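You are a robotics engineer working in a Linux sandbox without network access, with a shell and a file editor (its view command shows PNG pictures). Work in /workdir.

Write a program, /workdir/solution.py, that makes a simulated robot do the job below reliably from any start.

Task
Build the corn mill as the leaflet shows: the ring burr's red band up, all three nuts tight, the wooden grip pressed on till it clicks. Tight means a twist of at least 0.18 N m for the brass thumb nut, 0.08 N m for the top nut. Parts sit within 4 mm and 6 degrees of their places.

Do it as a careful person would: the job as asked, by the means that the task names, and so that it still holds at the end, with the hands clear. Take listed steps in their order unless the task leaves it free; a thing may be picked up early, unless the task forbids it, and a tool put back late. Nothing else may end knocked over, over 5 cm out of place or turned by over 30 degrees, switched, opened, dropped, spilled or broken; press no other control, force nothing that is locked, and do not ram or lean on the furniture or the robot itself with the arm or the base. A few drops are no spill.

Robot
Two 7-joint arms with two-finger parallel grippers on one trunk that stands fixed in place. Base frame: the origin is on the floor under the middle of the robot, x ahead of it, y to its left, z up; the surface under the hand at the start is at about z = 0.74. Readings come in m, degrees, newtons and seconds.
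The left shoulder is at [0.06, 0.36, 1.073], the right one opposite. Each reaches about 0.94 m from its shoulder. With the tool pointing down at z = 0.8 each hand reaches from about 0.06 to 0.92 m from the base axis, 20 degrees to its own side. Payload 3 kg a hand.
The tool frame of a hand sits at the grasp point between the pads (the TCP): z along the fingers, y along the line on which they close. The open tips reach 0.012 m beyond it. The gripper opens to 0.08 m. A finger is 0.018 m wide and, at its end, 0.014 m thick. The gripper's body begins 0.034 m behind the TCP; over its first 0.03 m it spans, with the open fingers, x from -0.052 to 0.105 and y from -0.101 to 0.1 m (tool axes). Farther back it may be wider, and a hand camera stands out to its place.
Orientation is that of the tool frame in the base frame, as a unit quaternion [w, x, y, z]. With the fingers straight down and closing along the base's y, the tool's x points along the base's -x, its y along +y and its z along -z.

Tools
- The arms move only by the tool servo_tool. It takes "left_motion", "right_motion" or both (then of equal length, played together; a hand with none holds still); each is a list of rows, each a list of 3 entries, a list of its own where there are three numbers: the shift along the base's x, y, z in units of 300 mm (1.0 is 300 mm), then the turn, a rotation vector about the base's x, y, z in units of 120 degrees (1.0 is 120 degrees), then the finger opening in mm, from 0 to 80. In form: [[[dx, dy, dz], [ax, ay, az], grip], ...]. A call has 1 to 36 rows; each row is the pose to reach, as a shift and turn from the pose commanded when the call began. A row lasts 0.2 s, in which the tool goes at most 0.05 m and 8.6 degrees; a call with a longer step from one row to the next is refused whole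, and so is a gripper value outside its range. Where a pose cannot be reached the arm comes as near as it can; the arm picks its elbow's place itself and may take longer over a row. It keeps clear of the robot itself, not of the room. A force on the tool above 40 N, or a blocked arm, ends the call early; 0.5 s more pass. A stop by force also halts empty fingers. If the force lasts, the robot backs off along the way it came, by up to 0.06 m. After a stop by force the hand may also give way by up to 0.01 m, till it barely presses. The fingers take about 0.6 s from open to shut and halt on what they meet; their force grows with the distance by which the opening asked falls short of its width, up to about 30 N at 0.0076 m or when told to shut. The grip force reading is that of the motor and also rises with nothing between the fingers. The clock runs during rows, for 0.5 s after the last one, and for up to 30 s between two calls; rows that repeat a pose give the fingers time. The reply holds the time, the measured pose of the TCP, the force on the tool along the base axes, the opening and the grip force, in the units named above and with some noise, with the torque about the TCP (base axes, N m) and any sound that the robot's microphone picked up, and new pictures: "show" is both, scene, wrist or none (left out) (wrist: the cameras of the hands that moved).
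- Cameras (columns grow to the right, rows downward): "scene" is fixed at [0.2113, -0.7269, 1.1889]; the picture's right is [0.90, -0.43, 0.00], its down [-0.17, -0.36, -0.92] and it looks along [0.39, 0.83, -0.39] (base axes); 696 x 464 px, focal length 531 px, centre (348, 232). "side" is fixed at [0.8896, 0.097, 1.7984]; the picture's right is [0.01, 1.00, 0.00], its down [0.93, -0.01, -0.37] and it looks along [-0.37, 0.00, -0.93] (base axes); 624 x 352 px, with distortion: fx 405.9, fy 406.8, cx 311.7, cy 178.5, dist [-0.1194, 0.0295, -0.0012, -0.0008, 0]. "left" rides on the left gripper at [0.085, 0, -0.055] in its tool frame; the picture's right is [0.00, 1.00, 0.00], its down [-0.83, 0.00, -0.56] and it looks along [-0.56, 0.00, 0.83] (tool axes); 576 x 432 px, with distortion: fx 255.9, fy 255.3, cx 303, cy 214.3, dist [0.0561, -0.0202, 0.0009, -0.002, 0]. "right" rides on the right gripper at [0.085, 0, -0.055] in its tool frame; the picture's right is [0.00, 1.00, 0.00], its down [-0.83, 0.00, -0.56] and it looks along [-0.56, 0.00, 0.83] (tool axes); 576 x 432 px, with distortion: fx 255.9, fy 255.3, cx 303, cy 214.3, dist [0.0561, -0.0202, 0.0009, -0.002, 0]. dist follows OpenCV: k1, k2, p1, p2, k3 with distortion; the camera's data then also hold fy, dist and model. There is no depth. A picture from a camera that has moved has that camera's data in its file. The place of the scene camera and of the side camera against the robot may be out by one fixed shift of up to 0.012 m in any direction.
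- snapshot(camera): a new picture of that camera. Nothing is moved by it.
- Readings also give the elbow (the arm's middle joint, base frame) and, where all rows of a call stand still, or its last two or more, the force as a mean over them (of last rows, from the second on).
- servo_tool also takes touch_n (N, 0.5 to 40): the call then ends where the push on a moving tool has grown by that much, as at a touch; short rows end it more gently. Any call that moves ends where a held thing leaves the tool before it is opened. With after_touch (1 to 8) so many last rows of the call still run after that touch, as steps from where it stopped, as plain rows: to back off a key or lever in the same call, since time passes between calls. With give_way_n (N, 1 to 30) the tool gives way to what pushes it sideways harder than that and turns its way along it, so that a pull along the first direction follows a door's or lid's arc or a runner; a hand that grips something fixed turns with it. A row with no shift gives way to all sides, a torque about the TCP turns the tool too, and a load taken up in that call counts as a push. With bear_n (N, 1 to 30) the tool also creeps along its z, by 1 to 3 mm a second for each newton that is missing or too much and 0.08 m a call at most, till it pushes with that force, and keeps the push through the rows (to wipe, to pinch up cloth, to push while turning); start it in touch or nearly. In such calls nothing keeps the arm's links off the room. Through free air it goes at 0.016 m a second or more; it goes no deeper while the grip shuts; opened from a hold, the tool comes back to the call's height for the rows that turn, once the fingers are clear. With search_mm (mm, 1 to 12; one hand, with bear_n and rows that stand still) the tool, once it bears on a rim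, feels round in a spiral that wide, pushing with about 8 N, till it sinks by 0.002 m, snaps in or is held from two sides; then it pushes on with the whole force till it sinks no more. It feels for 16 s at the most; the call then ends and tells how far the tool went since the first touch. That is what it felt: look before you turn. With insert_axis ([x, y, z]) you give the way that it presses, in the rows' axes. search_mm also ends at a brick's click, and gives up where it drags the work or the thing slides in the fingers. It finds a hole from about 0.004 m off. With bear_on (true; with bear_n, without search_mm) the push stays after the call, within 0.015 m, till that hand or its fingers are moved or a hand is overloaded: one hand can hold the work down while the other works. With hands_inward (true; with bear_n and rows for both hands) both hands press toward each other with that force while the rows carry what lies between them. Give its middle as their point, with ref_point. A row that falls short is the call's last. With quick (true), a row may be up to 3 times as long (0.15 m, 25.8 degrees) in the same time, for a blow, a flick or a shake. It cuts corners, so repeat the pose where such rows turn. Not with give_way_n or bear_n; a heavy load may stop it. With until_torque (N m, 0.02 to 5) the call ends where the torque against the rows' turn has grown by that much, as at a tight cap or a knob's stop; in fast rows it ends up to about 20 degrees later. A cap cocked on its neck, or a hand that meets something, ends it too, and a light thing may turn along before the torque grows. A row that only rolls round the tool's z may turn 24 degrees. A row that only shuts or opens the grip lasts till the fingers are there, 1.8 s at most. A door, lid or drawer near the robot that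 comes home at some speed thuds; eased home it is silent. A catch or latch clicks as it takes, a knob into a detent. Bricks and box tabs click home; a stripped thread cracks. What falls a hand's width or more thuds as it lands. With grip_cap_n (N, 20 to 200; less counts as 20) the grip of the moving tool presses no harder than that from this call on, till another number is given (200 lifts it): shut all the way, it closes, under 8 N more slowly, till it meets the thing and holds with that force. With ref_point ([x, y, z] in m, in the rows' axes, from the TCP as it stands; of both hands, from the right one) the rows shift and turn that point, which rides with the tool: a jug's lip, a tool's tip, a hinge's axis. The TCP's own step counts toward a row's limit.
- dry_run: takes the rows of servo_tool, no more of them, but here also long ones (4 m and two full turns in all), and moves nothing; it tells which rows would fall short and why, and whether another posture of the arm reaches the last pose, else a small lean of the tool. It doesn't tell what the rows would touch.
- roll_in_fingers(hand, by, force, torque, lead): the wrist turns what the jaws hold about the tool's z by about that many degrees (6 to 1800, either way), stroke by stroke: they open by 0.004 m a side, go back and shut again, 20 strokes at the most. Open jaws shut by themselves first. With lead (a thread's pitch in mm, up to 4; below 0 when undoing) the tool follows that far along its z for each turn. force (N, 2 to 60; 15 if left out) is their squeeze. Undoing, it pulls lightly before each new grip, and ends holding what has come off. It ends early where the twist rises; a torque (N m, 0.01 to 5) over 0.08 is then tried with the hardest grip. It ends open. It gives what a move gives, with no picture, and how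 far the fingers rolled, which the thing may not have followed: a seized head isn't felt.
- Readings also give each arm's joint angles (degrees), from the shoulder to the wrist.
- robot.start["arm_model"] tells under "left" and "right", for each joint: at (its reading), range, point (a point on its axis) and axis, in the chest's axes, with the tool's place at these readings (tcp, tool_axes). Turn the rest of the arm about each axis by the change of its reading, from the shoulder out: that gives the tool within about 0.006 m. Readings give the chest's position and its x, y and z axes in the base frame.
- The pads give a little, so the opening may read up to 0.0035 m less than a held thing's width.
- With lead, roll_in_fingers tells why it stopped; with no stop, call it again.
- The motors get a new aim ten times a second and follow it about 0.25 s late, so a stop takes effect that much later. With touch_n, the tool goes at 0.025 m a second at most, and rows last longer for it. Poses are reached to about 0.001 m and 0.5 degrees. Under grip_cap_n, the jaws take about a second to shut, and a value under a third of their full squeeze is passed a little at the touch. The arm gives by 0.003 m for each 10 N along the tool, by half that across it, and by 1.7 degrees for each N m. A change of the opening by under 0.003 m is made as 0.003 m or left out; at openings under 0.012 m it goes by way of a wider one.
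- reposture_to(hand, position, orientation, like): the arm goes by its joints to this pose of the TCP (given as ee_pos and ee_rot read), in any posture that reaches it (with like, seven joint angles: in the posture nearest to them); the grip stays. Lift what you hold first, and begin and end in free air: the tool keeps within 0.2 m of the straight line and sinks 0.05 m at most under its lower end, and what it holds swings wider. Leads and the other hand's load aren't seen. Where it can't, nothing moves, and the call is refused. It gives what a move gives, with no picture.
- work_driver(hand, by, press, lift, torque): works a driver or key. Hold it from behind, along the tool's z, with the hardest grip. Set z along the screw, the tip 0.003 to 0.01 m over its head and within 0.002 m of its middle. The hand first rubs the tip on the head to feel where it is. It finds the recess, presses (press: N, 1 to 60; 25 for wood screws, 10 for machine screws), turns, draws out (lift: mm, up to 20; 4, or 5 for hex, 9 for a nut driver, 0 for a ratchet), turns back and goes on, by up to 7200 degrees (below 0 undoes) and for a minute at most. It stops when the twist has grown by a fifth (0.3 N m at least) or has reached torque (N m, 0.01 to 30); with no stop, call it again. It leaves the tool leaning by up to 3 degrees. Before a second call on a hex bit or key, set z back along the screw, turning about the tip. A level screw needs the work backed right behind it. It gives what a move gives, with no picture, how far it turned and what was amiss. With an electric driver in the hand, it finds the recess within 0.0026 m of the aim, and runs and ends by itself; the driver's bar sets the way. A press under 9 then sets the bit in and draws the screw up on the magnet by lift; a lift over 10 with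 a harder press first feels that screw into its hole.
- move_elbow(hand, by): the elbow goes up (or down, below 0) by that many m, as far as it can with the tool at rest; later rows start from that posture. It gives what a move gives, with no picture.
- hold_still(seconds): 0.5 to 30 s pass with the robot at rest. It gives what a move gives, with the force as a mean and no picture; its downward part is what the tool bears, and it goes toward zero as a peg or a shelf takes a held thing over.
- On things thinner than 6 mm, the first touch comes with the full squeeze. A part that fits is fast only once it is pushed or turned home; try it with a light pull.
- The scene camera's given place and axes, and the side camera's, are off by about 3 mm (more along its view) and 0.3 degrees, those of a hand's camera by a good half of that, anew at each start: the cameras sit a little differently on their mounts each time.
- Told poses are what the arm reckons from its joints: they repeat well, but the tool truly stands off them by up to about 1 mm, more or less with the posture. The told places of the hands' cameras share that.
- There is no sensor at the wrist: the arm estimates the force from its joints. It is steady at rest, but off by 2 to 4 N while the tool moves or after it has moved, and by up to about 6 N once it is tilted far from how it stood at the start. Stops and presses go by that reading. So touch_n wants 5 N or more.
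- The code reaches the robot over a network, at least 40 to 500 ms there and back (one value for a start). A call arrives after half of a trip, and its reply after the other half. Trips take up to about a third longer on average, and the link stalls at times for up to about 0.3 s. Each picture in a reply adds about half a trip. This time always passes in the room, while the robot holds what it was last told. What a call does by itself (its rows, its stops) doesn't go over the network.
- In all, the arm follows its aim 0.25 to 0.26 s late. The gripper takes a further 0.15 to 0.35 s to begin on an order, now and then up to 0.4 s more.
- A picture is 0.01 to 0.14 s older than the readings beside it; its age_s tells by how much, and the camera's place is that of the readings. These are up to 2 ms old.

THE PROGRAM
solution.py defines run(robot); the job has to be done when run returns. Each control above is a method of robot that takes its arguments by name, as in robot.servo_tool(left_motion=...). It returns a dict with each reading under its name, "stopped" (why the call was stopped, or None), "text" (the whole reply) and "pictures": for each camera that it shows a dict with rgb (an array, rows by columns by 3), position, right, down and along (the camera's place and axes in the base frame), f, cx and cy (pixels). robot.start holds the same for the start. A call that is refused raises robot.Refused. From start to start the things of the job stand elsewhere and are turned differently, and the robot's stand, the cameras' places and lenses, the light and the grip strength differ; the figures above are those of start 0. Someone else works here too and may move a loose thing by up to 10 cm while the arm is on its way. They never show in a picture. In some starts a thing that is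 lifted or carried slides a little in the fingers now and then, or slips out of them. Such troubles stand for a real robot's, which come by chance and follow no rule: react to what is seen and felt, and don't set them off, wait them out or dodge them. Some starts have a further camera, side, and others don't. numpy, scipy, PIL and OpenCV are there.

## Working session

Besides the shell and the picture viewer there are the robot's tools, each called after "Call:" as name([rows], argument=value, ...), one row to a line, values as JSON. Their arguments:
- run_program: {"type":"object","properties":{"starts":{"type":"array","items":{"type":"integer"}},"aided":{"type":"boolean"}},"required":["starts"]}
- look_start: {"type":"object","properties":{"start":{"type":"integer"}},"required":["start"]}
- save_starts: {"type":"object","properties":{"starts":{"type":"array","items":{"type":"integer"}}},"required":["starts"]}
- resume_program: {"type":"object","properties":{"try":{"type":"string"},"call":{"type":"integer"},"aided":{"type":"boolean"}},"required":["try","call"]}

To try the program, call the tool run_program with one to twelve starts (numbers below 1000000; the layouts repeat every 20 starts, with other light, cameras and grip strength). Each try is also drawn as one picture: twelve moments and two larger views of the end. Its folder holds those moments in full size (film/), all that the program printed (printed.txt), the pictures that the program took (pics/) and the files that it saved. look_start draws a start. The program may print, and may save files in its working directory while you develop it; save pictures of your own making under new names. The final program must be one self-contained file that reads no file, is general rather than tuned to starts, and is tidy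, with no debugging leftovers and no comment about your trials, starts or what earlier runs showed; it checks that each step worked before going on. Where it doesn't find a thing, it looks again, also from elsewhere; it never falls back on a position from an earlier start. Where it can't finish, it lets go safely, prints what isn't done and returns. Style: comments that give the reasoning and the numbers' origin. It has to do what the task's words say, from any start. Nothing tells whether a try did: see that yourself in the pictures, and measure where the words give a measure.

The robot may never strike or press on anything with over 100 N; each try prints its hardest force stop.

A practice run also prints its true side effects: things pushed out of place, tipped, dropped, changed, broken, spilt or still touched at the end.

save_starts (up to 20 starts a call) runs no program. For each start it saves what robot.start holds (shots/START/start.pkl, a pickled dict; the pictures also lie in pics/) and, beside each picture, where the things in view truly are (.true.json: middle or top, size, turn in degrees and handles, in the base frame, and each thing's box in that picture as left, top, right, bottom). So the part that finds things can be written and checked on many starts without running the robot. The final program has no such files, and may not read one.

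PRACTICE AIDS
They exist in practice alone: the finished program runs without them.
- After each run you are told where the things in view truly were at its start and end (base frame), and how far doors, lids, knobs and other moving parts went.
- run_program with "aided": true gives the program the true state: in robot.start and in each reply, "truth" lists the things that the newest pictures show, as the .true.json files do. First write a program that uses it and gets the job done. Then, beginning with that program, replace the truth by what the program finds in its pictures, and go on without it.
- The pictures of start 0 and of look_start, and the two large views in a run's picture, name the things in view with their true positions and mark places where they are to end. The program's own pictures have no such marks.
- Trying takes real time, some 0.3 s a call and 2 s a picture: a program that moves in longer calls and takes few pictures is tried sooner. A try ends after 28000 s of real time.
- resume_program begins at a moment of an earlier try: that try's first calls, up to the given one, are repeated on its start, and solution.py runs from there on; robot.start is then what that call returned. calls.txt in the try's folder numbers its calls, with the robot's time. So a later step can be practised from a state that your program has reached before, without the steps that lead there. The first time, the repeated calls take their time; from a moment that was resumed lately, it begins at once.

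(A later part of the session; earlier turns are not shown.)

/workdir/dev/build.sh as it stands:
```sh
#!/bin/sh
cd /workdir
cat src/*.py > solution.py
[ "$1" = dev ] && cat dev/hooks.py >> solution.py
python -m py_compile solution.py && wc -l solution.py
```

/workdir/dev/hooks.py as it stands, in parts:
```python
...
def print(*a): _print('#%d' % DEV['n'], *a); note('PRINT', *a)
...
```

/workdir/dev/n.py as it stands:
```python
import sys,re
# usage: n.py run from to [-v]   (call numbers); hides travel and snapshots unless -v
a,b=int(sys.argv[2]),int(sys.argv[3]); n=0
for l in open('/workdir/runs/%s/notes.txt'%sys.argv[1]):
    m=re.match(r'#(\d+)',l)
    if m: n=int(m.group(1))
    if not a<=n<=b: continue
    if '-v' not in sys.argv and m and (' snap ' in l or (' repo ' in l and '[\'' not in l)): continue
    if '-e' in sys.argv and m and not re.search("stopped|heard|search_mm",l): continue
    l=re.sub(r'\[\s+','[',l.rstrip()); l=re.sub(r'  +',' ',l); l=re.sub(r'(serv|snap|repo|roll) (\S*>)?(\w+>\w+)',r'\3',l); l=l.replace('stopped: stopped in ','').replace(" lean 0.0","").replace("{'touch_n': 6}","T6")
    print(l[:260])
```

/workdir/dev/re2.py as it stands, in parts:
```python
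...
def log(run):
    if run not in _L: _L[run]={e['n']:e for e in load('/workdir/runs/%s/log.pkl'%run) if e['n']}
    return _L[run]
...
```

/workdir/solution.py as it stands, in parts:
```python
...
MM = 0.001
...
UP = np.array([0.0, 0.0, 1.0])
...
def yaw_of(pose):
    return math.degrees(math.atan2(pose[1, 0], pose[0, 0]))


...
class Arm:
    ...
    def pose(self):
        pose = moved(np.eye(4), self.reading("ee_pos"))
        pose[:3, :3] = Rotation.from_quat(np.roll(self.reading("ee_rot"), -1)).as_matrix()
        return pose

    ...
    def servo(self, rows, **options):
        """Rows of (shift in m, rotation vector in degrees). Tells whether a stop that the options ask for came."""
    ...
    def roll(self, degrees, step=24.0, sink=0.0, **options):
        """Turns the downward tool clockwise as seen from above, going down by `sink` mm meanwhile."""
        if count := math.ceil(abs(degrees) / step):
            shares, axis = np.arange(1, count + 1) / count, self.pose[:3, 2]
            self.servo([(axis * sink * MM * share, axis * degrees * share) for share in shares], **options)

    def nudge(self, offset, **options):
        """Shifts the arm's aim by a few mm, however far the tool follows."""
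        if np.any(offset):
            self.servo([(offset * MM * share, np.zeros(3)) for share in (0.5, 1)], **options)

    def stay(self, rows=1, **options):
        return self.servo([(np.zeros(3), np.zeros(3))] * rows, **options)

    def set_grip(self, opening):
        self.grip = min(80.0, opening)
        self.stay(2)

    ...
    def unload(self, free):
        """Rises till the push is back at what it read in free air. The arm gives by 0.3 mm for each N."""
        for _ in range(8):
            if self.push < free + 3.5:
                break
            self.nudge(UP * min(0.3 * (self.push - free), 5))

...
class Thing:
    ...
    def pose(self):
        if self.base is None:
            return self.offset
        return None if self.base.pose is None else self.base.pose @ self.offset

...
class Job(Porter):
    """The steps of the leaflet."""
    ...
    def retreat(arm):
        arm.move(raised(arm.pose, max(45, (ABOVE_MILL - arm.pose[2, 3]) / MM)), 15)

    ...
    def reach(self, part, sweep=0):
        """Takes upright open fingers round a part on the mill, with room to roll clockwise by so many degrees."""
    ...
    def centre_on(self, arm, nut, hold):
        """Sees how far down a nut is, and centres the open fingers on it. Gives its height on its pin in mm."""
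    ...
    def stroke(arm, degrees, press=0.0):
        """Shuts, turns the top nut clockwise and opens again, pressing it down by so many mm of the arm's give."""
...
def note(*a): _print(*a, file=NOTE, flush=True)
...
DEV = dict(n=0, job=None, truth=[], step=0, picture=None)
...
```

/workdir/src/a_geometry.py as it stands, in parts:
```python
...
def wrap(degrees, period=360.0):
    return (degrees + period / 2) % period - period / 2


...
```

```bash
cd /workdir && python dev/n.py 020_start229 417 700 | cut -c1-200 | grep -v "measure_mill\|>stroke \|stroke>\(set_grip\|roll\|nudge\) .* w3[5-9]\| stroke>" | head -150
```

```text
#418 t1047 surround>set_grip l p[-0.2 0.3 249.9] yaw 105 lean 1 F[-0.5 -0.3 1.0] w38.7
#422 t1055 surround>advance l p[0.1 0.0 233.1] yaw -165 lean 0 F[0.8 0.5 0.2] w38.7 T6
#425 t1059 surround>advance l p[-0.3 0.4 205.5] yaw -164 lean 0 F[0.2 0.9 1.4] w38.7 T6
#426 t1060 reach>surround l p[-0.3 0.6 205.5] yaw -165 lean 0 F[0.4 0.9 1.3] w38.7
 measure_rise top nut [-0.3 -0.9 187.0] yaw -165.0 lean 0.6 ERR[-0.0 0.4 0.0] trueyaw -58.0 sup 0.66/142 (0.0s)
#429 t1062 tighten_top_nut>centre_on l p[-0.3 -0.8 205.7] yaw -165 lean 0 F[0.7 0.8 1.2] w38.7
 measure_crank crank [-0.7 -1.5 170.1] yaw 1.7 lean 3.7 ERR[-0.7 -0.0 6.0]!! dyaw -0.1 truetilt 4 trueyaw 179.0 sup 0.61/331 (1.1s)
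 measure_rise top nut [-0.3 -0.6 184.9] yaw -0.0 lean 0.4 ERR[0.0 0.1 -0.3] trueyaw -60.0 sup 0.68/142 (0.1s)
#452 t1098 tighten_top_nut>centre_on l p[-0.1 -0.5 204.0] yaw -165 lean 0 F[0.2 0.8 1.3] w35.7
 measure_crank crank [-0.3 -1.0 170.0] yaw 0.7 lean 3.7 ERR[-1.3 0.2 5.8]!! dyaw -0.1 truetilt 4 trueyaw 178.0 sup 0.61/335 (1.2s)
 measure_rise top nut [0.0 -0.7 182.9] yaw -0.0 lean 0.2 ERR[0.5 -0.2 0.7] trueyaw -62.0 sup 0.67/139 (0.0s)
#475 t1134 tighten_top_nut>centre_on l p[-0.3 -1.0 202.2] yaw -165 lean 0 F[0.5 -0.1 -0.1] w35.7
 measure_crank crank [-0.1 -1.1 170.1] yaw 0.4 lean 3.7 ERR[-1.0 -0.1 5.9]!! dyaw -0.3 truetilt 4 trueyaw 178.0 sup 0.62/337 (0.9s)
 measure_rise top nut [-0.1 -0.4 182.5] yaw -0.0 lean 0.5 ERR[0.2 -0.1 0.6] trueyaw 58.0 sup 0.64/144 (0.0s)
#486 t1149 tighten_top_nut>centre_on l p[0.1 0.1 201.5] yaw -166 lean 0 F[0.8 0.6 0.4] w35.7
 measure_crank crank [-0.4 -0.3 170.3] yaw -0.4 lean 4.0 ERR[-0.3 -0.2 6.4]!! dyaw -0.1 truetilt 4 trueyaw 177.0 sup 0.64/336 (0.9s)
 measure_rise top nut [-0.1 0.2 181.3] yaw -0.0 lean 0.1 ERR[0.2 0.2 0.4] trueyaw 179.0 sup 0.63/140 (0.0s)
#497 t1164 tighten_top_nut>centre_on l p[-0.1 0.4 200.7] yaw -165 lean 0 F[0.6 -1.3 0.4] w35.7
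 measure_crank crank [0.1 0.5 170.4] yaw -1.1 lean 3.9 ERR[-0.9 -0.4 6.5]!! dyaw 0.2 truetilt 4 trueyaw 176.0 sup 0.65/337 (0.9s)
 measure_rise top nut [-0.6 0.2 181.1] yaw -0.0 lean 0.5 ERR[0.4 0.6 0.1] trueyaw -62.0 sup 0.64/143 (0.0s)
#508 t1181 tighten_top_nut>centre_on l p[-0.7 -0.0 200.5] yaw -165 lean 0 F[-1.1 -0.5 2.0] w35.7
 measure_crank crank [-0.3 0.8 170.7] yaw -18.2 lean 3.4 ERR[0.1 1.1 5.7]!! dyaw -0.8 truetilt 3 trueyaw 160.0 sup 0.68/341 (1.4s)
 measure_rise top nut [-0.9 0.9 181.0] yaw -0.0 lean 0.6 ERR[0.4 0.3 1.0] trueyaw 59.0 sup 0.63/143 (0.1s)
#519 t1197 tighten_top_nut>centre_on l p[-1.0 1.2 200.5] yaw -166 lean 0 F[-0.3 0.3 0.8] w35.7
 measure_crank crank [-0.7 0.7 170.9] yaw 111.9 lean 3.7 ERR[1.1 -0.5 5.9]!! dyaw 0.3 truetilt 3 trueyaw -71.0 sup 0.64/225 (1.5s)
#523 t1203 hard_stroke>set_grip l p[-0.9 0.6 200.3] yaw 25 lean 1 F[-0.5 -0.7 0.7] w25.0
#524 t1205 tighten_top_nut>hard_stroke l p[-2.1 1.5 200.1] yaw 25 lean 1 F[2.5 -3.9 18.4] w25.0 {'bear_n': 20}
#525 t1206 hard_stroke>nudge l p[-1.9 -1.1 199.9] yaw 25 lean 0 F[0.5 2.9 18.3] w25.0 {'bear_n': 20}
#526 t1207 hard_stroke>nudge l p[-1.8 -1.5 199.9] yaw 25 lean 0 F[-0.6 9.1 17.3] w25.0 {'bear_n': 20}
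#527 t1210 hard_stroke>roll l p[-1.8 -1.8 197.2] yaw -25 lean 1 F[1.9 8.2 20.4] w24.7 {'bear_n': 20}
#528 t1211 hard_stroke>nudge l p[-2.4 1.0 197.2] yaw -25 lean 1 F[-0.6 -4.1 20.5] w24.7 {'bear_n': 20}
#529 t1212 unload>nudge l p[-2.2 1.0 197.3] yaw -25 lean 1 F[-0.3 -2.1 10.0] w24.7
#530 t1213 unload>nudge l p[-2.0 1.0 197.3] yaw -25 lean 1 F[-0.9 -1.1 5.6] w24.7
#531 t1214 unload>nudge l p[-0.8 1.0 197.5] yaw -25 lean 1 F[-0.1 -0.6 0.9] w24.7
 measure_rise top nut [-0.4 1.0 180.8] yaw -0.0 lean 0.4 ERR[-0.1 -0.1 1.0] trueyaw 18.0 sup 0.64/146 (0.0s)
#536 t1221 tighten_top_nut>centre_on l p[0.0 0.8 199.6] yaw -165 lean 0 F[-0.4 -1.5 0.3] w35.7
 measure_crank crank [-0.1 1.1 170.7] yaw 76.9 lean 3.5 ERR[-0.1 -0.9 6.0]!! dyaw 0.2 truetilt 3 trueyaw -106.0 sup 0.54/315 (1.4s)
#540 t1227 hard_stroke>set_grip l p[-0.6 1.3 199.3] yaw 25 lean 1 F[0.3 -0.5 0.5] w25.0
#541 t1229 tighten_top_nut>hard_stroke l p[-2.0 1.3 199.0] yaw 25 lean 1 F[0.7 -3.6 19.4] w25.0 {'bear_n': 20}
#542 t1230 hard_stroke>nudge l p[-2.0 -1.4 199.0] yaw 25 lean 1 F[1.8 3.0 19.8] w25.0 {'bear_n': 20}
#543 t1231 hard_stroke>nudge l p[-1.6 -1.9 199.1] yaw 25 lean 1 F[0.2 8.9 19.2] w25.0 {'bear_n': 20}
#544 t1232 hard_stroke>nudge l p[-1.5 -1.9 199.0] yaw 25 lean 1 F[1.6 11.2 19.0] w25.0 {'bear_n': 20}
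#545 t1235 hard_stroke>roll l p[-0.9 -1.5 198.3] yaw -25 lean 2 F[2.7 9.8 20.7] w25.1 {'bear_n': 20}
#546 t1236 hard_stroke>nudge l p[-2.0 1.1 198.0] yaw -25 lean 2 F[1.1 -2.8 19.2] w25.0 {'bear_n': 20}
#547 t1237 unload>nudge l p[-1.5 1.1 198.0] yaw -25 lean 2 F[-0.3 -0.6 7.9] w25.0
#548 t1238 unload>nudge l p[-1.3 1.2 198.1] yaw -25 lean 2 F[0.0 0.0 3.8] w25.0
 measure_rise top nut [-0.8 0.7 181.3] yaw -0.0 lean 0.7 ERR[0.7 0.3 0.3] trueyaw -33.0 sup 0.62/145 (0.1s)
#553 t1246 tighten_top_nut>centre_on l p[-1.4 0.4 200.1] yaw -166 lean 0 F[0.0 -0.3 1.7] w36.0
 measure_crank crank [-0.7 -0.0 170.9] yaw 28.0 lean 3.1 ERR[-0.2 -1.0 5.9]!! dyaw 0.3 truetilt 3 trueyaw -155.0 sup 0.72/338 (0.8s)
#556 t1250 tighten_top_nut>retreat l p[-1.0 0.3 245.3] yaw -165 lean 0 F[0.2 -0.4 1.5] w36.0
==== STEP 17 point the crank along the bridge at call 556 cpu 30
 PLAN top nut left hold 0 cost 1.4
#557 t1259 surround>set_grip l p[-0.9 0.3 245.0] yaw -165 lean 0 F[0.2 -0.4 1.6] w39.0
#561 t1266 surround>advance l p[-0.3 0.3 227.3] yaw -150 lean 0 F[-0.1 0.6 -1.2] w39.0 T6
#564 t1270 surround>advance l p[-0.2 0.3 198.7] yaw -150 lean 0 F[-0.0 0.3 -0.6] w39.0 T6
#565 t1270 reach>surround l p[-0.3 0.3 198.5] yaw -150 lean 1 F[0.5 0.2 -0.2] w39.0
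 measure_rise top nut [-0.7 0.7 181.1] yaw -150.0 lean 0.3 ERR[0.3 0.1 -0.1] trueyaw -33.0 sup 0.62/143 (0.1s)
#568 t1273 point_crank>centre_on l p[0.1 0.2 200.3] yaw -150 lean 0 F[0.8 1.0 1.1] w39.0
 measure_crank crank [-0.6 0.8 171.0] yaw 27.7 lean 3.2 ERR[-0.5 -0.6 5.7]!! dyaw -0.1 truetilt 3 trueyaw -155.0 sup 0.62/233 (1.3s)
 measure_rise top nut [0.0 0.2 180.9] yaw -0.0 lean 0.2 ERR[-0.0 -0.4 -0.3] trueyaw -60.0 sup 0.61/141 (0.1s)
#577 t1284 point_crank>centre_on l p[-0.1 -0.1 200.4] yaw -150 lean 0 F[0.3 0.8 0.8] w36.1
 measure_crank crank [0.3 0.7 171.1] yaw 1.0 lean 3.6 ERR[-1.1 0.3 5.8]!! dyaw -0.7 truetilt 3 trueyaw 179.0 sup 0.75/342 (1.1s)
#580 t1288 point_crank>retreat l p[0.3 -0.0 246.1] yaw -150 lean 0 F[-0.7 -1.8 1.3] w36.1
==== STEP 18 put the grip on at call 580 cpu 46
 PLAN grip right hold 0 cost 3.3
#581 t1292 surround>set_grip r p[132.4 731.9 410.2] yaw 138 lean 0 F[0.1 0.4 -1.9] w40.4
 confirm grip [74.9 436.7 0.3] yaw 32.7 ERR[-0.7 -1.0 0.0] sup 0.57/121 (1.0s)
#588 t1306 surround>advance r p[75.7 436.1 58.6] yaw 33 lean 0 F[1.0 -0.5 -2.0] w40.4 T6
 confirm grip [74.8 436.9 0.3] yaw 32.7 ERR[-0.7 -0.7 0.0] sup 0.60/136 (0.3s)
#591 t1310 surround>advance r p[74.7 437.0 30.3] yaw 32 lean 0 F[0.2 0.6 -0.6] w40.4 T6
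#592 t1311 pinch>surround r p[74.6 437.0 30.4] yaw 33 lean 1 F[0.6 0.7 -0.8] w40.4
#593 t1312 pinch>set_grip r p[74.5 436.9 30.3] yaw 33 lean 1 F[0.7 0.7 -0.8] w26.7
#596 t1316 fetch>take r p[74.8 437.5 89.7] yaw 33 lean 1 F[0.1 -0.6 -1.8] w26.7
 measure_load grip [80.5 2.5 212.2] yaw -89.3 lean 3.1 ERR[0.5 -0.6 0.3] truetilt 3 sup 0.67/128 0.67/128 (0.1s)
 measure_crank crank [0.6 1.7 171.2] yaw 0.8 lean 3.8 ERR[-1.6 0.6 6.2]!! dyaw -0.8 truetilt 3 trueyaw 179.0 sup 0.78/195 (0.8s)
#601 t1329 stack>thread r p[82.4 3.3 220.7] yaw -89 lean 4 F[-0.6 -0.1 -1.2] w26.7 {'touch_n': 8}
#602 t1330 stack>thread r p[82.6 3.3 220.8] yaw -89 lean 5 F[-0.8 -0.1 -1.3] w26.7
#603 t1332 lower>advance r p[80.6 3.6 208.1] yaw -89 lean 4 F[1.3 0.7 -3.1] w26.7 T6
#604 t1333 stack>set_grip r p[80.6 3.6 208.1] yaw -89 lean 4 F[1.1 0.7 -3.0] w34.6
#605 t1335 stack>retreat r p[80.9 3.5 253.0] yaw -89 lean 4 F[-0.6 -0.2 -2.1] w34.6
 measure_pin spindle [0.0 -0.0 50.0] yaw -0.0 lean 0.1 ERR[-1.1 -0.3 0.0] dyaw 12.3 trueyaw -75.0 sup 0.65/6 (0.1s)
 measure_rise grip [79.4 2.8 176.2] yaw 0.8 lean 3.8 ERR[0.4 -1.2 0.2] truetilt 3 sup 0.57/125 (0.0s)
==== STEP 19 press the grip home at call 607 cpu 57
 PLAN grip right hold 0 cost 0.0
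#608 t1340 surround>set_grip r p[81.2 3.7 253.0] yaw -89 lean 4 F[-0.6 -0.1 -1.8] w40.6
#612 t1346 surround>advance r p[81.2 3.0 236.8] yaw -89 lean 4 F[-0.3 -0.5 -1.7] w40.6 T6
#615 t1350 surround>advance r p[81.8 3.3 209.3] yaw -89 lean 4 F[-1.2 0.6 -1.2] w40.6 T6
#616 t1351 reach>surround r p[80.6 2.3 208.3] yaw -89 lean 4 F[-1.2 0.3 -0.9] w40.6
#617 t1353 press_grip>set_grip r p[80.3 2.2 208.4] yaw -89 lean 4 F[-0.5 0.4 -1.1] w26.7
#618 t1357 serv press_grip r p[80.4 0.3 201.3] yaw -89 lean 4 F[5.0 2.7 21.2] w26.5 {'bear_n': 22} ['heard: snap']
#619 t1358 unload>nudge r p[80.2 0.3 201.3] yaw -89 lean 4 F[3.2 0.1 11.1] w26.5
#620 t1359 unload>nudge r p[80.1 1.0 201.5] yaw -89 lean 4 F[0.1 -0.9 4.1] w26.5
#621 t1360 unload>nudge r p[80.0 1.6 201.5] yaw -89 lean 4 F[-0.2 0.2 1.2] w26.5
#622 t1361 press_grip>set_grip r p[79.3 2.7 200.4] yaw -89 lean 4 F[-0.0 0.7 -1.4] w34.5
#623 t1363 press_grip>retreat r p[79.5 2.9 245.3] yaw -89 lean 4 F[-0.1 -0.7 -2.2] w34.5
 measure_pin spindle [0.0 -0.0 50.0] yaw -0.0 lean 0.1 ERR[0.0 0.4 -0.0] dyaw 7.4 trueyaw -70.0 sup 0.62/7 (0.0s)
 measure_rise grip [78.7 3.3 175.4] yaw 0.8 lean 3.7 ERR[-0.1 0.1 1.3] truetilt 4 sup 0.52/117 0.55/131 0.16/135 (0.1s)
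PRINT The mill is built.
==== END cpu 62
```

View /workdir/runs/020_start229/film.png

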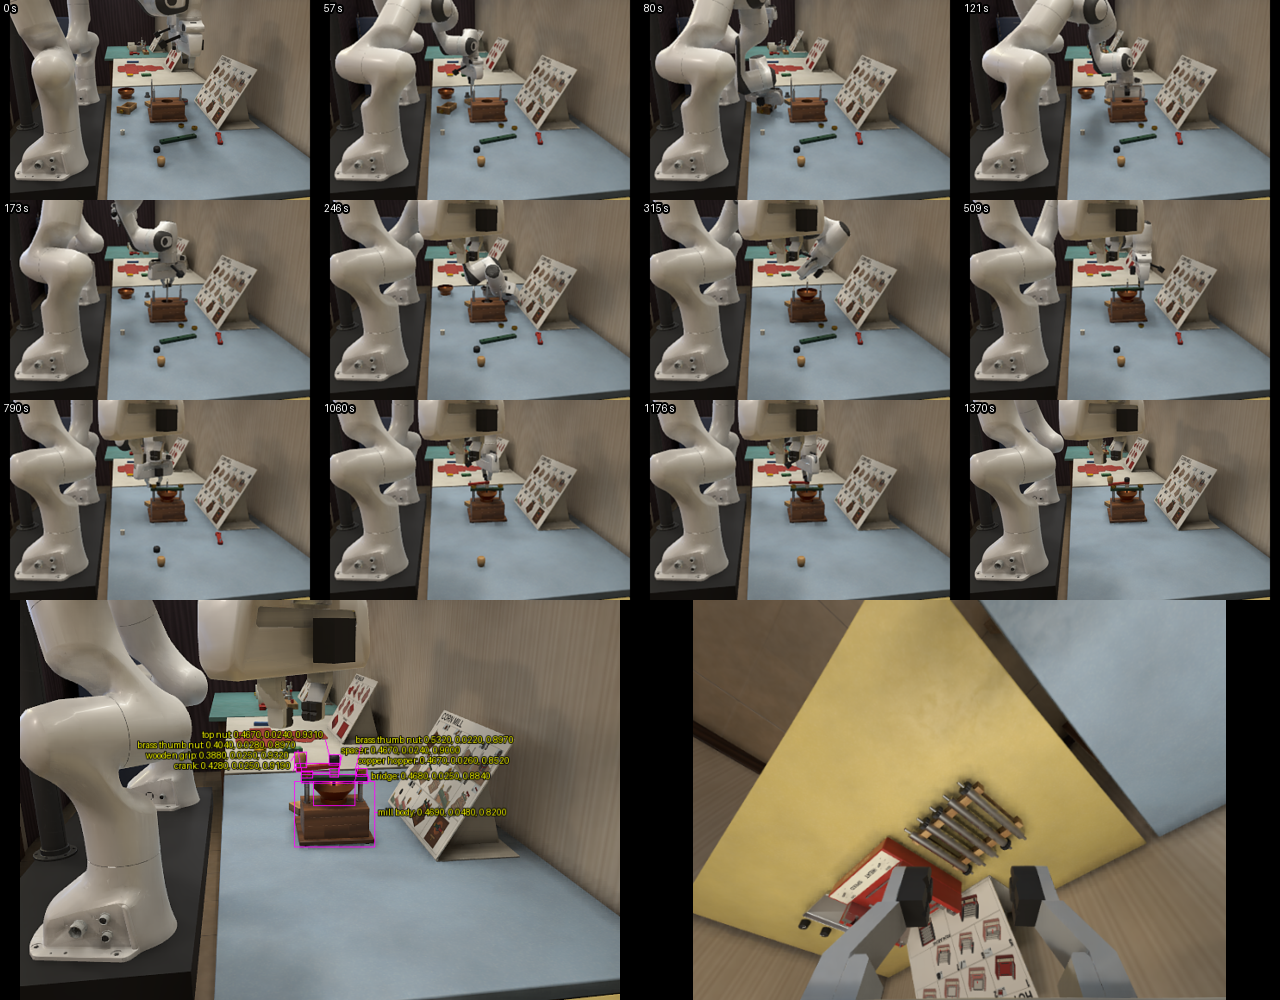

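```bash
cd /workdir && cat > dev/nut.py <<'E'
import sys; from re2 import *
for run in sys.argv[1:]:
    prev=None
    for n,e in log(run).items():
        T={t['name']:t for t in e['truth'] or []}
        if 'top nut' in T and 'spindle' in T and T['top nut']['centre'][2]>0.9:
            r=(T['top nut']['yaw'],T['spindle']['yaw'],T.get('crank',{}).get('yaw'))
            if r!=prev: print(n,e['where'][-45:],r,'rel',wrap(r[0]-r[1]),T['top nut']['foot_top_z'],T['spindle']['foot_top_z'],T['spindle'].get('tilt'))
            prev=r
E
cd dev; python nut.py 020_start229; python nut.py 019_start229 | sed -n '1,3p;12,40p'; python - <<'E'
from re2 import *
e=list(log('020_start229').values())[-1]
print(e['truth'][0]); print([t for t in e['truth'] if t['name']=='top nut'])
E
```

```text
421 tighten_top_nut>reach>surround>look (-58.0, -62.0, 179.0) rel 4.0 [0.927, 0.947] [0.79, 0.933] 0
451 tighten_top_nut>centre_on>look (-60.0, -66.0, 178.0) rel 6.0 [0.925, 0.945] [0.79, 0.933] 0
474 tighten_top_nut>centre_on>look (-62.0, -70.0, 178.0) rel 8.0 [0.922, 0.943] [0.79, 0.933] 0
485 tighten_top_nut>centre_on>look (58.0, -71.0, 177.0) rel 129.0 [0.922, 0.942] [0.79, 0.933] 0
496 tighten_top_nut>centre_on>look (179.0, -72.0, 176.0) rel -109.0 [0.921, 0.941] [0.79, 0.933] 0
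507 tighten_top_nut>centre_on>look (-62.0, -89.0, 160.0) rel 27.0 [0.921, 0.941] [0.79, 0.933] 0
518 tighten_top_nut>centre_on>look (59.0, 35.0, -71.0) rel 24.0 [0.92, 0.941] [0.79, 0.933] 1
535 tighten_top_nut>centre_on>look (18.0, 1.0, -106.0) rel 17.0 [0.92, 0.941] [0.79, 0.933] 0
552 tighten_top_nut>centre_on>look (-33.0, -48.0, -155.0) rel 15.0 [0.921, 0.941] [0.79, 0.933] 0
576 point_crank>centre_on>look (-60.0, -75.0, 179.0) rel 15.0 [0.921, 0.941] [0.79, 0.933] 0
625 press_grip>check_seat>look (-55.0, -70.0, 179.0) rel 15.0 [0.921, 0.941] [0.79, 0.933] 0
410 stack>thread>aim>look (-58.0, -62.0, 178.0) rel 4.0 [0.959, 0.979] [0.79, 0.933] 0
417 stack>check_seat>look (-58.0, -62.0, 179.0) rel 4.0 [0.927, 0.947] [0.79, 0.933] 0
434 tighten_top_nut>crank_follows>centre_on>look (62.0, -64.0, 178.0) rel 126.0 [0.926, 0.946] [0.79, 0.933] 0
515 tighten_top_nut>crank_follows>centre_on>look (59.0, 36.0, -70.0) rel 23.0 [0.92, 0.941] [0.79, 0.933] 1
528 tighten_top_nut>crank_follows>centre_on>look (-30.0, -44.0, -152.0) rel 14.0 [0.92, 0.941] [0.79, 0.933] 1
541 tighten_top_nut>crank_follows>centre_on>look (-121.0, -135.0, 119.0) rel 14.0 [0.92, 0.941] [0.79, 0.933] 1
562 tighten_top_nut>crank_follows>centre_on>look (-1.0, -15.0, -121.0) rel 14.0 [0.92, 0.941] [0.79, 0.933] 1
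571 tighten_top_nut>crank_follows>centre_on>look (119.0, 105.0, 0.0) rel 14.0 [0.92, 0.941] [0.79, 0.933] 1
589 tighten_top_nut>crank_follows>centre_on>look (-125.0, -138.0, 115.0) rel 13.0 [0.92, 0.941] [0.79, 0.933] 1
602 tighten_top_nut>crank_follows>centre_on>look (151.0, 147.0, 41.0) rel 4.0 [0.92, 0.941] [0.79, 0.933] 1
615 tighten_top_nut>crank_follows>centre_on>look (61.0, 57.0, -51.0) rel 4.0 [0.92, 0.941] [0.79, 0.933] 0
624 tighten_top_nut>crank_follows>centre_on>look (-55.0, -60.0, -166.0) rel 5.0 [0.92, 0.941] [0.79, 0.933] 0
645 tighten_top_nut>crank_follows>centre_on>look (67.0, 62.0, -44.0) rel 5.0 [0.92, 0.941] [0.79, 0.933] 0
654 tighten_top_nut>crank_follows>centre_on>look (-171.0, -175.0, 78.0) rel 4.0 [0.92, 0.941] [0.79, 0.933] 0
668 tighten_top_nut>crank_follows>centre_on>look (103.0, 98.0, -9.0) rel 5.0 [0.921, 0.941] [0.79, 0.933] 0
681 tighten_top_nut>crank_follows>centre_on>look (17.0, 13.0, -95.0) rel 4.0 [0.92, 0.941] [0.79, 0.933] 1
700 tighten_top_nut>crank_follows>centre_on>look (138.0, 134.0, 27.0) rel 4.0 [0.92, 0.941] [0.79, 0.933] 0
722 tighten_top_nut>crank_follows>centre_on>look (-101.0, -105.0, 148.0) rel 4.0 [0.921, 0.941] [0.79, 0.933] 0
741 tighten_top_nut>crank_follows>centre_on>look (19.0, 14.0, -92.0) rel 5.0 [0.921, 0.941] [0.79, 0.933] 0
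763 tighten_top_nut>crank_follows>centre_on>look (139.0, 135.0, 28.0) rel 4.0 [0.921, 0.941] [0.79, 0.933] 0
{'name': 'mill body', 'centre': [0.469, 0.048, 0.82], 'size': [0.176, 0.185, 0.161], 'yaw': 177.0, 'tilt': 0, 'foot_top_z': [0.74, 0.901]}
[{'name': 'top nut', 'centre': [0.467, 0.024, 0.931], 'size': [0.026, 0.026, 0.02], 'yaw': -55.0, 'tilt': 0, 'foot_top_z': [0.921, 0.941]}]
```

```bash
cd /workdir && ls runs | tr '\n' ' '; cat dev/exp.py | head -70; d=$(ls -d runs/013*|head -1); tail -60 $d/solution.py; cat $d/printed.txt | cut -c1-220 | tail -40
```

```text
002_start16 003_start4 004_start7 005_start15 006_start15 007_start0 007_start1 007_start10 007_start13 007_start2 007_start3 007_start5 007_start8 008_start0 008_start11 009_start101 009_start103 009_start111 009_start124 009_start135 009_start147 009_start157 009_start169 009_start178 009_start199 010_start0 011_start0 012_start0 013_start17 014_start0 015_start200 015_start201 015_start202 015_start203 015_start204 015_start205 015_start206 015_start207 015_start208 015_start209 016_start210 016_start212 016_start213 016_start214 016_start216 017_start225 017_start229 018_start225 018_start229 019_start225 019_start229 020_start229 import math, pickle, time
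import numpy as np, cv2
from scipy.spatial.transform import Rotation as Rot
np.set_printoptions(suppress=True,precision=4,linewidth=200)
def quat2R(q): return Rot.from_quat([q[1],q[2],q[3],q[0]]).as_matrix()
def Rz(d): return Rot.from_euler('z',d,degrees=True).as_matrix()
def Ry(d): return Rot.from_euler('y',d,degrees=True).as_matrix()
DOWN=np.diag([-1.,1.,-1.])
def down(yaw,tilt=0): return Rz(yaw)@Ry(tilt)@DOWN
NOTE=open('notes.txt','w')
def note(*a): print(*a,file=NOTE,flush=True)
STD=('t:','chest','left_','right_','left joints','right joints')
class Arm:
    def __init__(s,robot,hand):
        s.robot=robot; s.hand=hand; s.last=robot.start; s.g=min(80,s.last[hand+'_gripper_width']*1000)
        if s.rd('gripper_force')>5: s.g=0
    def rd(s,k): return np.array(s.last[s.hand+'_'+k])
    p=property(lambda s:s.rd('ee_pos')); R=property(lambda s:quat2R(s.rd('ee_rot')))
    def got(s,r,tag=''):
        s.last=r
        note(tag,s.hand,'t',r['t'],'p',s.p,'F',s.rd('contact_force'),'T',s.rd('torque'),'w',s.rd('gripper_width'),s.rd('gripper_force'),'q',s.rd('joint angles').round(),[l for l in r['text'].split('\n') if not l.startswith(STD)] or '')
        return r
    def rel(s,d=(0,0,0),rv=(0,0,0),g=None,step=0.04,astep=8,hold=0,**kw):
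        d=np.array(d,float); rv=np.array(rv,float); g=s.g if g is None else g
        n=max(1,int(math.ceil(max(np.linalg.norm(d)/step,np.linalg.norm(rv)/astep)))); k=0
        while k<n:
            m=min(n-k,36-hold)
            rows=[[list(d*(i+1)/n/0.3),list(rv*(i+1)/n/120),float(g)] for i in range(m)]
            rows+= [rows[-1]]*hold; k+=m
            s.got(s.robot.servo_tool(**{s.hand+'_motion':rows},**kw),str(kw or '')); s.g=g
            if s.last['stopped']: break
        return s.last
    def move(s,p=None,R=None,g=None,turn=0,**kw):
        d=np.zeros(3) if p is None else np.array(p)-s.p
        rv=np.zeros(3) if R is None else Rot.from_matrix(R@s.R.T).as_rotvec(degrees=True)
        return s.rel(d,rv,g,**kw)
    def go(s,p,R,g=None,z=1.03):
        if s.p[2]<z-0.005: s.move([s.p[0],s.p[1],z])
        s.move([p[0],p[1],max(z,p[2])],R,g)
        s.move(p,R,step=0.025); s.move(p,R)
    def grip(s,g,**kw): return s.rel(g=g,hold=2,**kw)
    def snap(s,cam=None): 
        r=s.robot.snapshot(camera=cam or s.hand); s.lastsnap=r; return r['pictures'][cam or s.hand]
CAM=np.array([0.085,0,-0.055]); AL=np.array([-0.5623,0,0.827])
def view_pose(tgt,dist,yaw,pitch):
    R=down(yaw,pitch); return np.array(tgt)-R@AL*dist-R@CAM,R
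def truth(r):
    T={}
    for t in r['truth']: T.setdefault(t['name'],[]).append(t)
    return T
LOG=[]
def log(tag,arm,cam=None):
    pic=arm.snap(cam); LOG.append(dict(tag=tag,pic=pic,p=arm.p,q=arm.rd('ee_rot'),w=arm.rd('gripper_width'),hand=arm.hand,truth=arm.lastsnap.get('truth')))
    pickle.dump(LOG,open('log.pkl','wb'))
    return truth(arm.lastsnap) if 'truth' in arm.lastsnap else None
def show(T,*names):
    for n in names:
        for t in T.get(n,[]): note('   TRUTH',{k:v for k,v in t.items() if k not in('box',)})
def V(*a): return np.array(a,float)
    for s in steps[FIRST:LAST]:
        try: s()
        except Trouble as e:
            print('TROUBLE', e); note('TROUBLE', e)
            if 'no plan' not in str(e) and 'lost' not in str(e): break
            if 'spindle' in str(e) or 'bridge' in str(e) or 'crank' in str(e) or 'spacer' in str(e): break
FIRST, LAST = 0, 6

def run(robot):
    j = Job(robot); P = j.planner
    L, R = j.arms
    j.look(L, 's', cam='scene')
    sp, nut = j.named('spindle'), j.named('top nut')
    def pick(part, h):
        ways = j.pick_ways(part, h, ROUND)
        c, arm, n, q = P.options([L], ways, h.width + 14, [part])[0]
        L.set_grip(h.width + 14); P.travel(L, q)
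        for k in range(2):
            seen, = j.look(L, "hover", part); part.pose = part.pose if seen is None else seen
            g = part.pose @ turn('z', ROUND[n]) @ h.tool
            L.move(raised(g, 40))
        L.move(g, 5); L.move(g); WIDTH[0] = h.width; L.set_grip(0)
        L.held, L.in_hand = part, inverse(g) @ part.pose
        L.move(raised(g, 60), 15)
    P.park(R)
    pick(sp, hold(115, 8))
    at = np.array([0.56, 0.08, 1.0])
    top = lambda z, yaw=0: moved(hand_down(yaw), at + UP * z * MM)
    P.travel(L, L.kinematics.postures([top(115)])[0][0]); L.move(top(115))
    seen, = j.look(L, 'x', sp)
    if seen is not None: at = seen[:3, 3].copy()
    side = moved(turn('z', 70) @ turn('y', 90), at + UP * 17 * MM)
    pre = side @ shift(0, 0, -100)
    q, s = R.kinematics.postures([pre]); note(np.degrees(q), s)
    R.set_grip(40); R.reposture(q[0]); R.move(pre); R.move(side, 10); R.move(side); WIDTH[0] = 16; R.set_grip(0)
    L.set_grip(30); L.held = None; L.move(top(190)); sp.pose = None
    L.move(moved(top(190), [-0.1, 0.2, 0]))
    P.other_arm_room = lambda a, q: 1
    R.move(moved(side, [0, -0.42, 0]), 20)
    pick(nut, hold(17, 25))
    P.travel(L, L.kinematics.postures([top(190)])[0][0]); L.move(top(190))
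    R.move(side, 20); R.move(side)
    def truth():
        r = robot.snapshot(camera='left'); return {x['name']: x for x in r['truth']}
    def state(tag):
        t = truth()
        if 'spindle' not in t: return
        n, s = t['top nut'], t['spindle']
        note('STATE', tag, 'tool %.0f' % yaw_of(L.pose), 'nut', n['yaw'], n['centre'], 'sp', s['yaw'], s['centre'], s['tilt'], 'dz', round(n['foot_top_z'][0] - s['foot_top_z'][0], 3), 'rel %.0f' % wrap(n['yaw'] - s['yaw']), 'F', L.reading('contact_force'), 'T', L.reading('torque'), R.reading('torque'))
    t = truth(); state('over')
    if 'spindle' in t:
        at = at + np.r_[(np.array(t['spindle']['centre']) - t['top nut']['centre'])[:2], 0] + np.r_[L.pose[:2, 3] - at[:2], 0]
    L.move(top(166)); L.move(top(166)); state('entry')
    L.move(top(148), 1.5, touch_n=5); state('touch')
    for by, torque in ((1080, 0.08), (900, 0.08), (720, 0.04), (360, 0.06), (360, 0.08), (360, 0.1), (360, 0.12), (360, 0.15)):
        r = L.call('roll_in_fingers', hand='left', by=by, lead=1.0, torque=torque); state('roll %.2f' % torque)
    L.grip = L.opening; L.servo([(np.zeros(3), np.array([0, 0, 20. * k])) for k in range(1, 3)])
    L.set_grip(0)
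    for k in range(12):
        L.servo([(np.zeros(3), np.array([0, 0, -2. * k])) for k in range(1, 4)]); state('step')
```

```bash
cd /workdir && grep -E "STATE|roll" runs/013_start17/notes.txt | cut -c1-330
```

```text
STATE over tool -180 nut 30.0 [0.559, 0.08, 1.183] sp -90.0 [0.559, 0.081, 1.073] 0 dz 0.172 rel 120 F [ 2.3 -1.2 -0.1] T [0.28 0.2  0.11] [-0.26 -0.01 -0.25]
STATE entry tool -180 nut 30.0 [0.559, 0.081, 1.158] sp -90.0 [0.559, 0.081, 1.072] 0 dz 0.147 rel 120 F [-0.1  0.4 -0.2] T [0.12 0.02 0.11] [-0.3   0.06 -0.25]
STATE touch tool 180 nut 29.0 [0.558, 0.08, 1.145] sp -91.0 [0.559, 0.08, 1.07] 0 dz 0.136 rel 120 F [ 0.8 -1.   0.9] T [0.17 0.05 0.11] [-0.41  0.13 -0.29]
#43 roll_ left {'by': 1080, 'lead': 1.0, 'torque': 0.08} t 145.1 (90.6) p [0.5581 0.0811 1.1495] F [-0.2  0.9 -0.1] T [ 0.01 -0.09  0.05] w 39.4 0.1 q [  17    2   12  105    0   73 -151] ['fingers rolled: 1080.0', 'strokes: 7']
STATE roll 0.08 tool 0 nut 29.0 [0.558, 0.081, 1.142] sp -93.0 [0.559, 0.081, 1.07] 0 dz 0.133 rel 122 F [-0.2  0.9 -0.1] T [ 0.01 -0.09  0.05] [-0.36 -0.03 -0.45]
#44 roll_ left {'by': 900, 'lead': 1.0, 'torque': 0.08} t 208.2 (95.0) p [0.5585 0.0825 1.1473] F [ 1.9 -0.4 -1.6] T [0.11 0.13 0.1 ] w 39.4 0.0 q [  14    2   15  105    0   74 -151] ['fingers rolled: 900.0', 'strokes: 6']
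STATE roll 0.08 tool 0 nut -151.0 [0.558, 0.083, 1.14] sp -95.0 [0.559, 0.082, 1.07] 1 dz 0.131 rel -56 F [ 1.9 -0.4 -1.6] T [0.11 0.13 0.1 ] [-0.23 -0.04 -0.4 ]
#45 roll_ left {'by': 720, 'lead': 1.0, 'torque': 0.04} t 253.3 (61.8) p [0.56   0.083  1.1469] F [ 1.9 -0.2  0. ] T [0.15 0.12 0.08] w 39.4 0.0 q [ 15   2  14 105   0  73 -73] ['fingers rolled: 159.0', 'strokes: 7', 'stopped: the twist at the wrist rose to the torque asked for']
STATE roll 0.04 tool 78 nut 47.0 [0.56, 0.084, 1.139] sp -95.0 [0.559, 0.082, 1.07] 1 dz 0.131 rel 142 F [ 1.9 -0.2  0. ] T [0.15 0.12 0.08] [-0.26  0.05 -0.17]
#46 roll_ left {'by': 360, 'lead': 1.0, 'torque': 0.06} t 267.0 (18.0) p [0.56   0.0829 1.1469] F [ 0.8 -0.6 -0.4] T [0.07 0.03 0.01] w 39.4 0.0 q [ 15   2  14 105   0  73 -78] ['fingers rolled: 2.0', 'strokes: 2', 'stopped: the twist at the wrist rose to the torque asked for']
STATE roll 0.06 tool 73 nut 41.0 [0.56, 0.084, 1.139] sp -96.0 [0.559, 0.082, 1.07] 2 dz 0.131 rel 137 F [ 0.8 -0.6 -0.4] T [0.07 0.03 0.01] [-0.26 -0.01 -0.15]
#47 roll_ left {'by': 360, 'lead': 1.0, 'torque': 0.08} t 280.6 (16.7) p [0.5601 0.0829 1.1468] F [ 1.2 -0.8 -0.6] T [0.11 0.04 0.12] w 39.4 0.0 q [ 15   2  14 105   0  73 -80] ['fingers rolled: 2.0', 'strokes: 2', 'stopped: the twist at the wrist rose to the torque asked for']
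STATE roll 0.08 tool 70 nut 37.0 [0.56, 0.084, 1.139] sp -96.0 [0.559, 0.082, 1.07] 2 dz 0.131 rel 133 F [ 1.2 -0.8 -0.6] T [0.11 0.04 0.12] [-0.47  0.09 -0.35]
#48 roll_ left {'by': 360, 'lead': 1.0, 'torque': 0.1} t 294.1 (16.0) p [0.5603 0.083  1.1468] F [ 2.2 -0.3  1.2] T [0.11 0.17 0.11] w 40.3 0.2 q [ 14   2  15 106   0  73 -86] ['fingers rolled: 2.0', 'strokes: 2', 'stopped: the twist at the wrist rose to the torque asked for']
STATE roll 0.10 tool 65 nut 28.0 [0.56, 0.083, 1.139] sp -98.0 [0.56, 0.082, 1.07] 1 dz 0.131 rel 126 F [ 2.2 -0.3  1.2] T [0.11 0.17 0.11] [-0.42  0.08 -0.37]
#49 roll_ left {'by': 360, 'lead': 1.0, 'torque': 0.12} t 307.4 (14.1) p [0.5604 0.0831 1.1469] F [ 0.4 -0.7  1.7] T [0.22 0.01 0.11] w 39.8 0.1 q [ 14   2  15 106   0  72 -89] ['fingers rolled: 2.0', 'strokes: 2', 'stopped: the twist at the wrist rose to the torque asked for']
STATE roll 0.12 tool 62 nut 18.0 [0.561, 0.083, 1.139] sp -102.0 [0.56, 0.082, 1.07] 1 dz 0.131 rel 120 F [ 0.4 -0.7  1.7] T [0.22 0.01 0.11] [-0.38  0.09 -0.36]
#50 roll_ left {'by': 360, 'lead': 1.0, 'torque': 0.15} t 322.1 (21.1) p [0.5606 0.0832 1.1468] F [-0.6 -0.6 -1.8] T [ 0.11 -0.05  0.04] w 38.9 0.1 q [  14    2   15  105    0   73 -107] ['fingers rolled: 16.0', 'strokes: 2', 'stopped: the twist at the wrist rose to the torque asked for']
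STATE roll 0.15 tool 43 nut -2.0 [0.561, 0.083, 1.139] sp -122.0 [0.56, 0.083, 1.07] 1 dz 0.131 rel 120 F [-0.6 -0.6 -1.8] T [ 0.11 -0.05  0.04] [-0.49  0.04 -0.26]
STATE step tool 78 nut -7.0 [0.561, 0.083, 1.139] sp -127.0 [0.56, 0.083, 1.07] 0 dz 0.131 rel 120 F [ 0.4 -0.5  0. ] T [0.19 0.   0.16] [-0.46  0.05 -0.43]
STATE step tool 72 nut -13.0 [0.561, 0.083, 1.139] sp -133.0 [0.56, 0.083, 1.07] 1 dz 0.131 rel 120 F [ 1.7  0.  -0.5] T [0.02 0.14 0.27] [-0.48  0.04 -0.39]
STATE step tool 66 nut -19.0 [0.561, 0.083, 1.139] sp -139.0 [0.56, 0.083, 1.07] 1 dz 0.131 rel 120 F [ 1.9  0.8 -0.2] T [0.02 0.15 0.22] [-0.47  0.05 -0.32]
STATE step tool 60 nut -25.0 [0.561, 0.083, 1.139] sp -145.0 [0.56, 0.083, 1.07] 1 dz 0.131 rel 120 F [ 0.9  0.2 -0.2] T [0.06 0.1  0.24] [-0.49  0.04 -0.44]
STATE step tool 53 nut -26.0 [0.561, 0.083, 1.139] sp -146.0 [0.56, 0.083, 1.07] 0 dz 0.131 rel 120 F [ 0.9 -0.7  1. ] T [0.18 0.1  0.11] [-0.5   0.04 -0.37]
STATE step tool 48 nut -29.0 [0.561, 0.083, 1.139] sp -149.0 [0.56, 0.084, 1.07] 0 dz 0.131 rel 120 F [ 1.6 -0.2  0.7] T [0.07 0.22 0.24] [-0.46  0.09 -0.44]
STATE step tool 42 nut -35.0 [0.561, 0.083, 1.139] sp -155.0 [0.56, 0.083, 1.07] 0 dz 0.131 rel 120 F [ 1.6  0.4 -0.7] T [-0.06  0.3   0.25] [-0.49  0.13 -0.42]
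STATE step tool 35 nut -41.0 [0.561, 0.083, 1.139] sp -161.0 [0.56, 0.083, 1.07] 0 dz 0.131 rel 120 F [ 0.1 -0.2  0.5] T [0.14 0.27 0.23] [-0.53  0.   -0.43]
STATE step tool 30 nut -47.0 [0.561, 0.083, 1.139] sp -167.0 [0.56, 0.083, 1.07] 0 dz 0.131 rel 120 F [-0.3 -0.4  1.4] T [ 0.2  -0.08  0.29] [-0.52  0.05 -0.48]
STATE step tool 24 nut -53.0 [0.56, 0.083, 1.139] sp -173.0 [0.56, 0.083, 1.07] 0 dz 0.131 rel 120 F [ 1.8 -1.   0.2] T [0.07 0.12 0.34] [-0.55  0.06 -0.52]
STATE step tool 17 nut -59.0 [0.561, 0.083, 1.139] sp -179.0 [0.56, 0.083, 1.07] 0 dz 0.131 rel 120 F [ 1.6 -1.7 -1.5] T [0.16 0.02 0.16] [-0.56  0.05 -0.47]
STATE step tool 12 nut -65.0 [0.56, 0.083, 1.139] sp 175.0 [0.56, 0.083, 1.07] 0 dz 0.131 rel 120 F [ 0.3 -0.1 -0.3] T [0.15 0.03 0.18] [-0.58  0.04 -0.42]
```

```bash
cd /workdir && cp $(ls runs/020_start229/pics/*scene* | head -1) v/s.png; ls runs/020_start229/pics | tail -5; ls v | head -50
```

```text
665_right.png
668_right.json
668_right.png
679_right.json
679_right.png
a.png
b.png
bad_a.png
c1.png
leaf0.png
leaf1.png
leaf2.png
o.png
s101.png
s135.png
sc0.jpg
sc12.jpg
sc18.jpg
sc6.jpg
top.pngls: cannot access 'runs/020_start229/pics/*scene*': No such file or directory
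cp: missing destination file operand after 'v/s.png'
Try 'cp --help' for more information.
```

```bash
cd /workdir
cat > dev/x.py <<'E'

def xstroke(self, arm, down, side, lean, degrees=50, deeper=0):
    front, pushed = -self.mill.pose[:3, 1], 0.0
    lead = (yaw_of(arm.pose) - yaw_of(self.mill.pose) - degrees / 2) % 180
    arm.roll(lead)
    arm.nudge(-UP * deeper)
    free = arm.force
    arm.set_grip(0)
    arm.stay(8, bear_n=down)
    tip = np.cross(UP, front) * lean
    arm.servo([(front * 4 * MM * s, tip * s) for s in (0.5, 1)], bear_n=down); pushed = 4
    for _ in range(4):
        missing = side + (arm.force - free) @ front
        if missing > 1.5:
            pushed += 0.25 * missing
            arm.nudge(front * 0.25 * missing, bear_n=down)
    arm.roll(degrees, 6, bear_n=down)
    arm.servo([(-front * pushed * MM * s, -tip * s) for s in (0.5, 1)], bear_n=down)
    arm.unload(free[2])
    arm.set_grip(36)
    arm.roll(-lead - degrees)

def rel(tag):
    T = {t['name']: t for t in DEV['truth']}
    note('REL', tag, wrap(T['top nut']['yaw'] - T['spindle']['yaw']) if 'spindle' in T else None, T['top nut']['yaw'], T['mill body']['centre'], T['mill body']['yaw'])

def experiment(self):
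    nut = self.top_nut
    arm, hold = self.reach(nut, 240)
    self.centre_on(arm, nut, hold); rel('start')
    for k in range(3):
        for _ in range(3): self.stroke(arm, 240, 3.5)
        self.centre_on(arm, nut, hold); rel('plain')
    for v in [(20, 12, 3), (20, 18, 3), (25, 18, 3), (25, 22, 4), (25, 22, 4, -40), (20, 18, 3), (20, 18, 3), (25, 22, 4, -40), (25, 12, 3), (25, 12, 3)]:
        xstroke(self, arm, *v); self.centre_on(arm, nut, hold); rel(str(v))
    self.retreat(arm)
Job.tighten_top_nut = experiment
E
dev/build.sh dev; cat dev/x.py >> solution.py; echo "019_start229 417 16" > dev/resume.txt
```

```text
2173 solution.py
```

Call:
resume_program(try="019_start229", call=417, aided=true)

```text
start 229: the program ran to its end; ended at 1412 s after 255 calls; force stops 0; side effects: none; picture: runs/021_start229/film.png
truly, at the start (base frame, m): mill body middle [0.47, 0.047, 0.82], turned 177.0 degrees; meal drawer middle [0.28, 0.145, 0.758], turned -28.0 degrees; spindle middle [0.419, 0.217, 0.818], turned -69.0 degrees; cone burr middle [0.412, 0.38, 0.754], turned 106.0 degrees; ring burr middle [0.594, 0.215, 0.754], turned 92.0 degrees; copper hopper middle [0.286, 0.385, 0.765], turned 136.0 degrees; bridge middle [0.47, -0.228, 0.746], turned 14.0 degrees; spacer middle [0.251, -0.141, 0.75], turned -58.0 degrees; crank middle [0.634, -0.247, 0.751], turned -104.0 degrees; brass thumb nut middle [0.561, -0.139, 0.747], turned 40.0 degrees; brass thumb nut middle [0.51, -0.105, 0.747], turned -56.0 degrees; top nut middle [0.371, -0.31, 0.75], turned 20.0 degrees; wooden grip middle [0.371, -0.409, 0.756], turned 28.0 degrees; mill leaflet middle [0.759, 0.042, 0.873], turned -91.0 degrees; peg block middle [0.419,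 0.217, 0.75], turned -69.0 degrees
truly, at the end (base frame, m): mill body middle [0.469, 0.048, 0.82], turned 177.0 degrees; meal drawer middle [0.469, 0.051, 0.772], turned 178.0 degrees; cone burr middle [0.468, 0.026, 0.823], turned 53.0 degrees; ring burr middle [0.468, 0.027, 0.821], turned 119.0 degrees; copper hopper middle [0.468, 0.026, 0.852], turned 63.0 degrees; bridge middle [0.468, 0.026, 0.884], turned -3.0 degrees; spacer middle [0.469, 0.025, 0.9], turned -90.0 degrees; crank middle [0.453, -0.011, 0.919], turned -114.0 degrees; brass thumb nut middle [0.532, 0.023, 0.897], turned -55.0 degrees; brass thumb nut middle [0.404, 0.029, 0.897], turned -150.0 degrees; top nut middle [0.469, 0.025, 0.931], turned -3.0 degrees; wooden grip middle [0.371, -0.409, 0.756], turned 28.0 degrees
#670 The mill is built.
```

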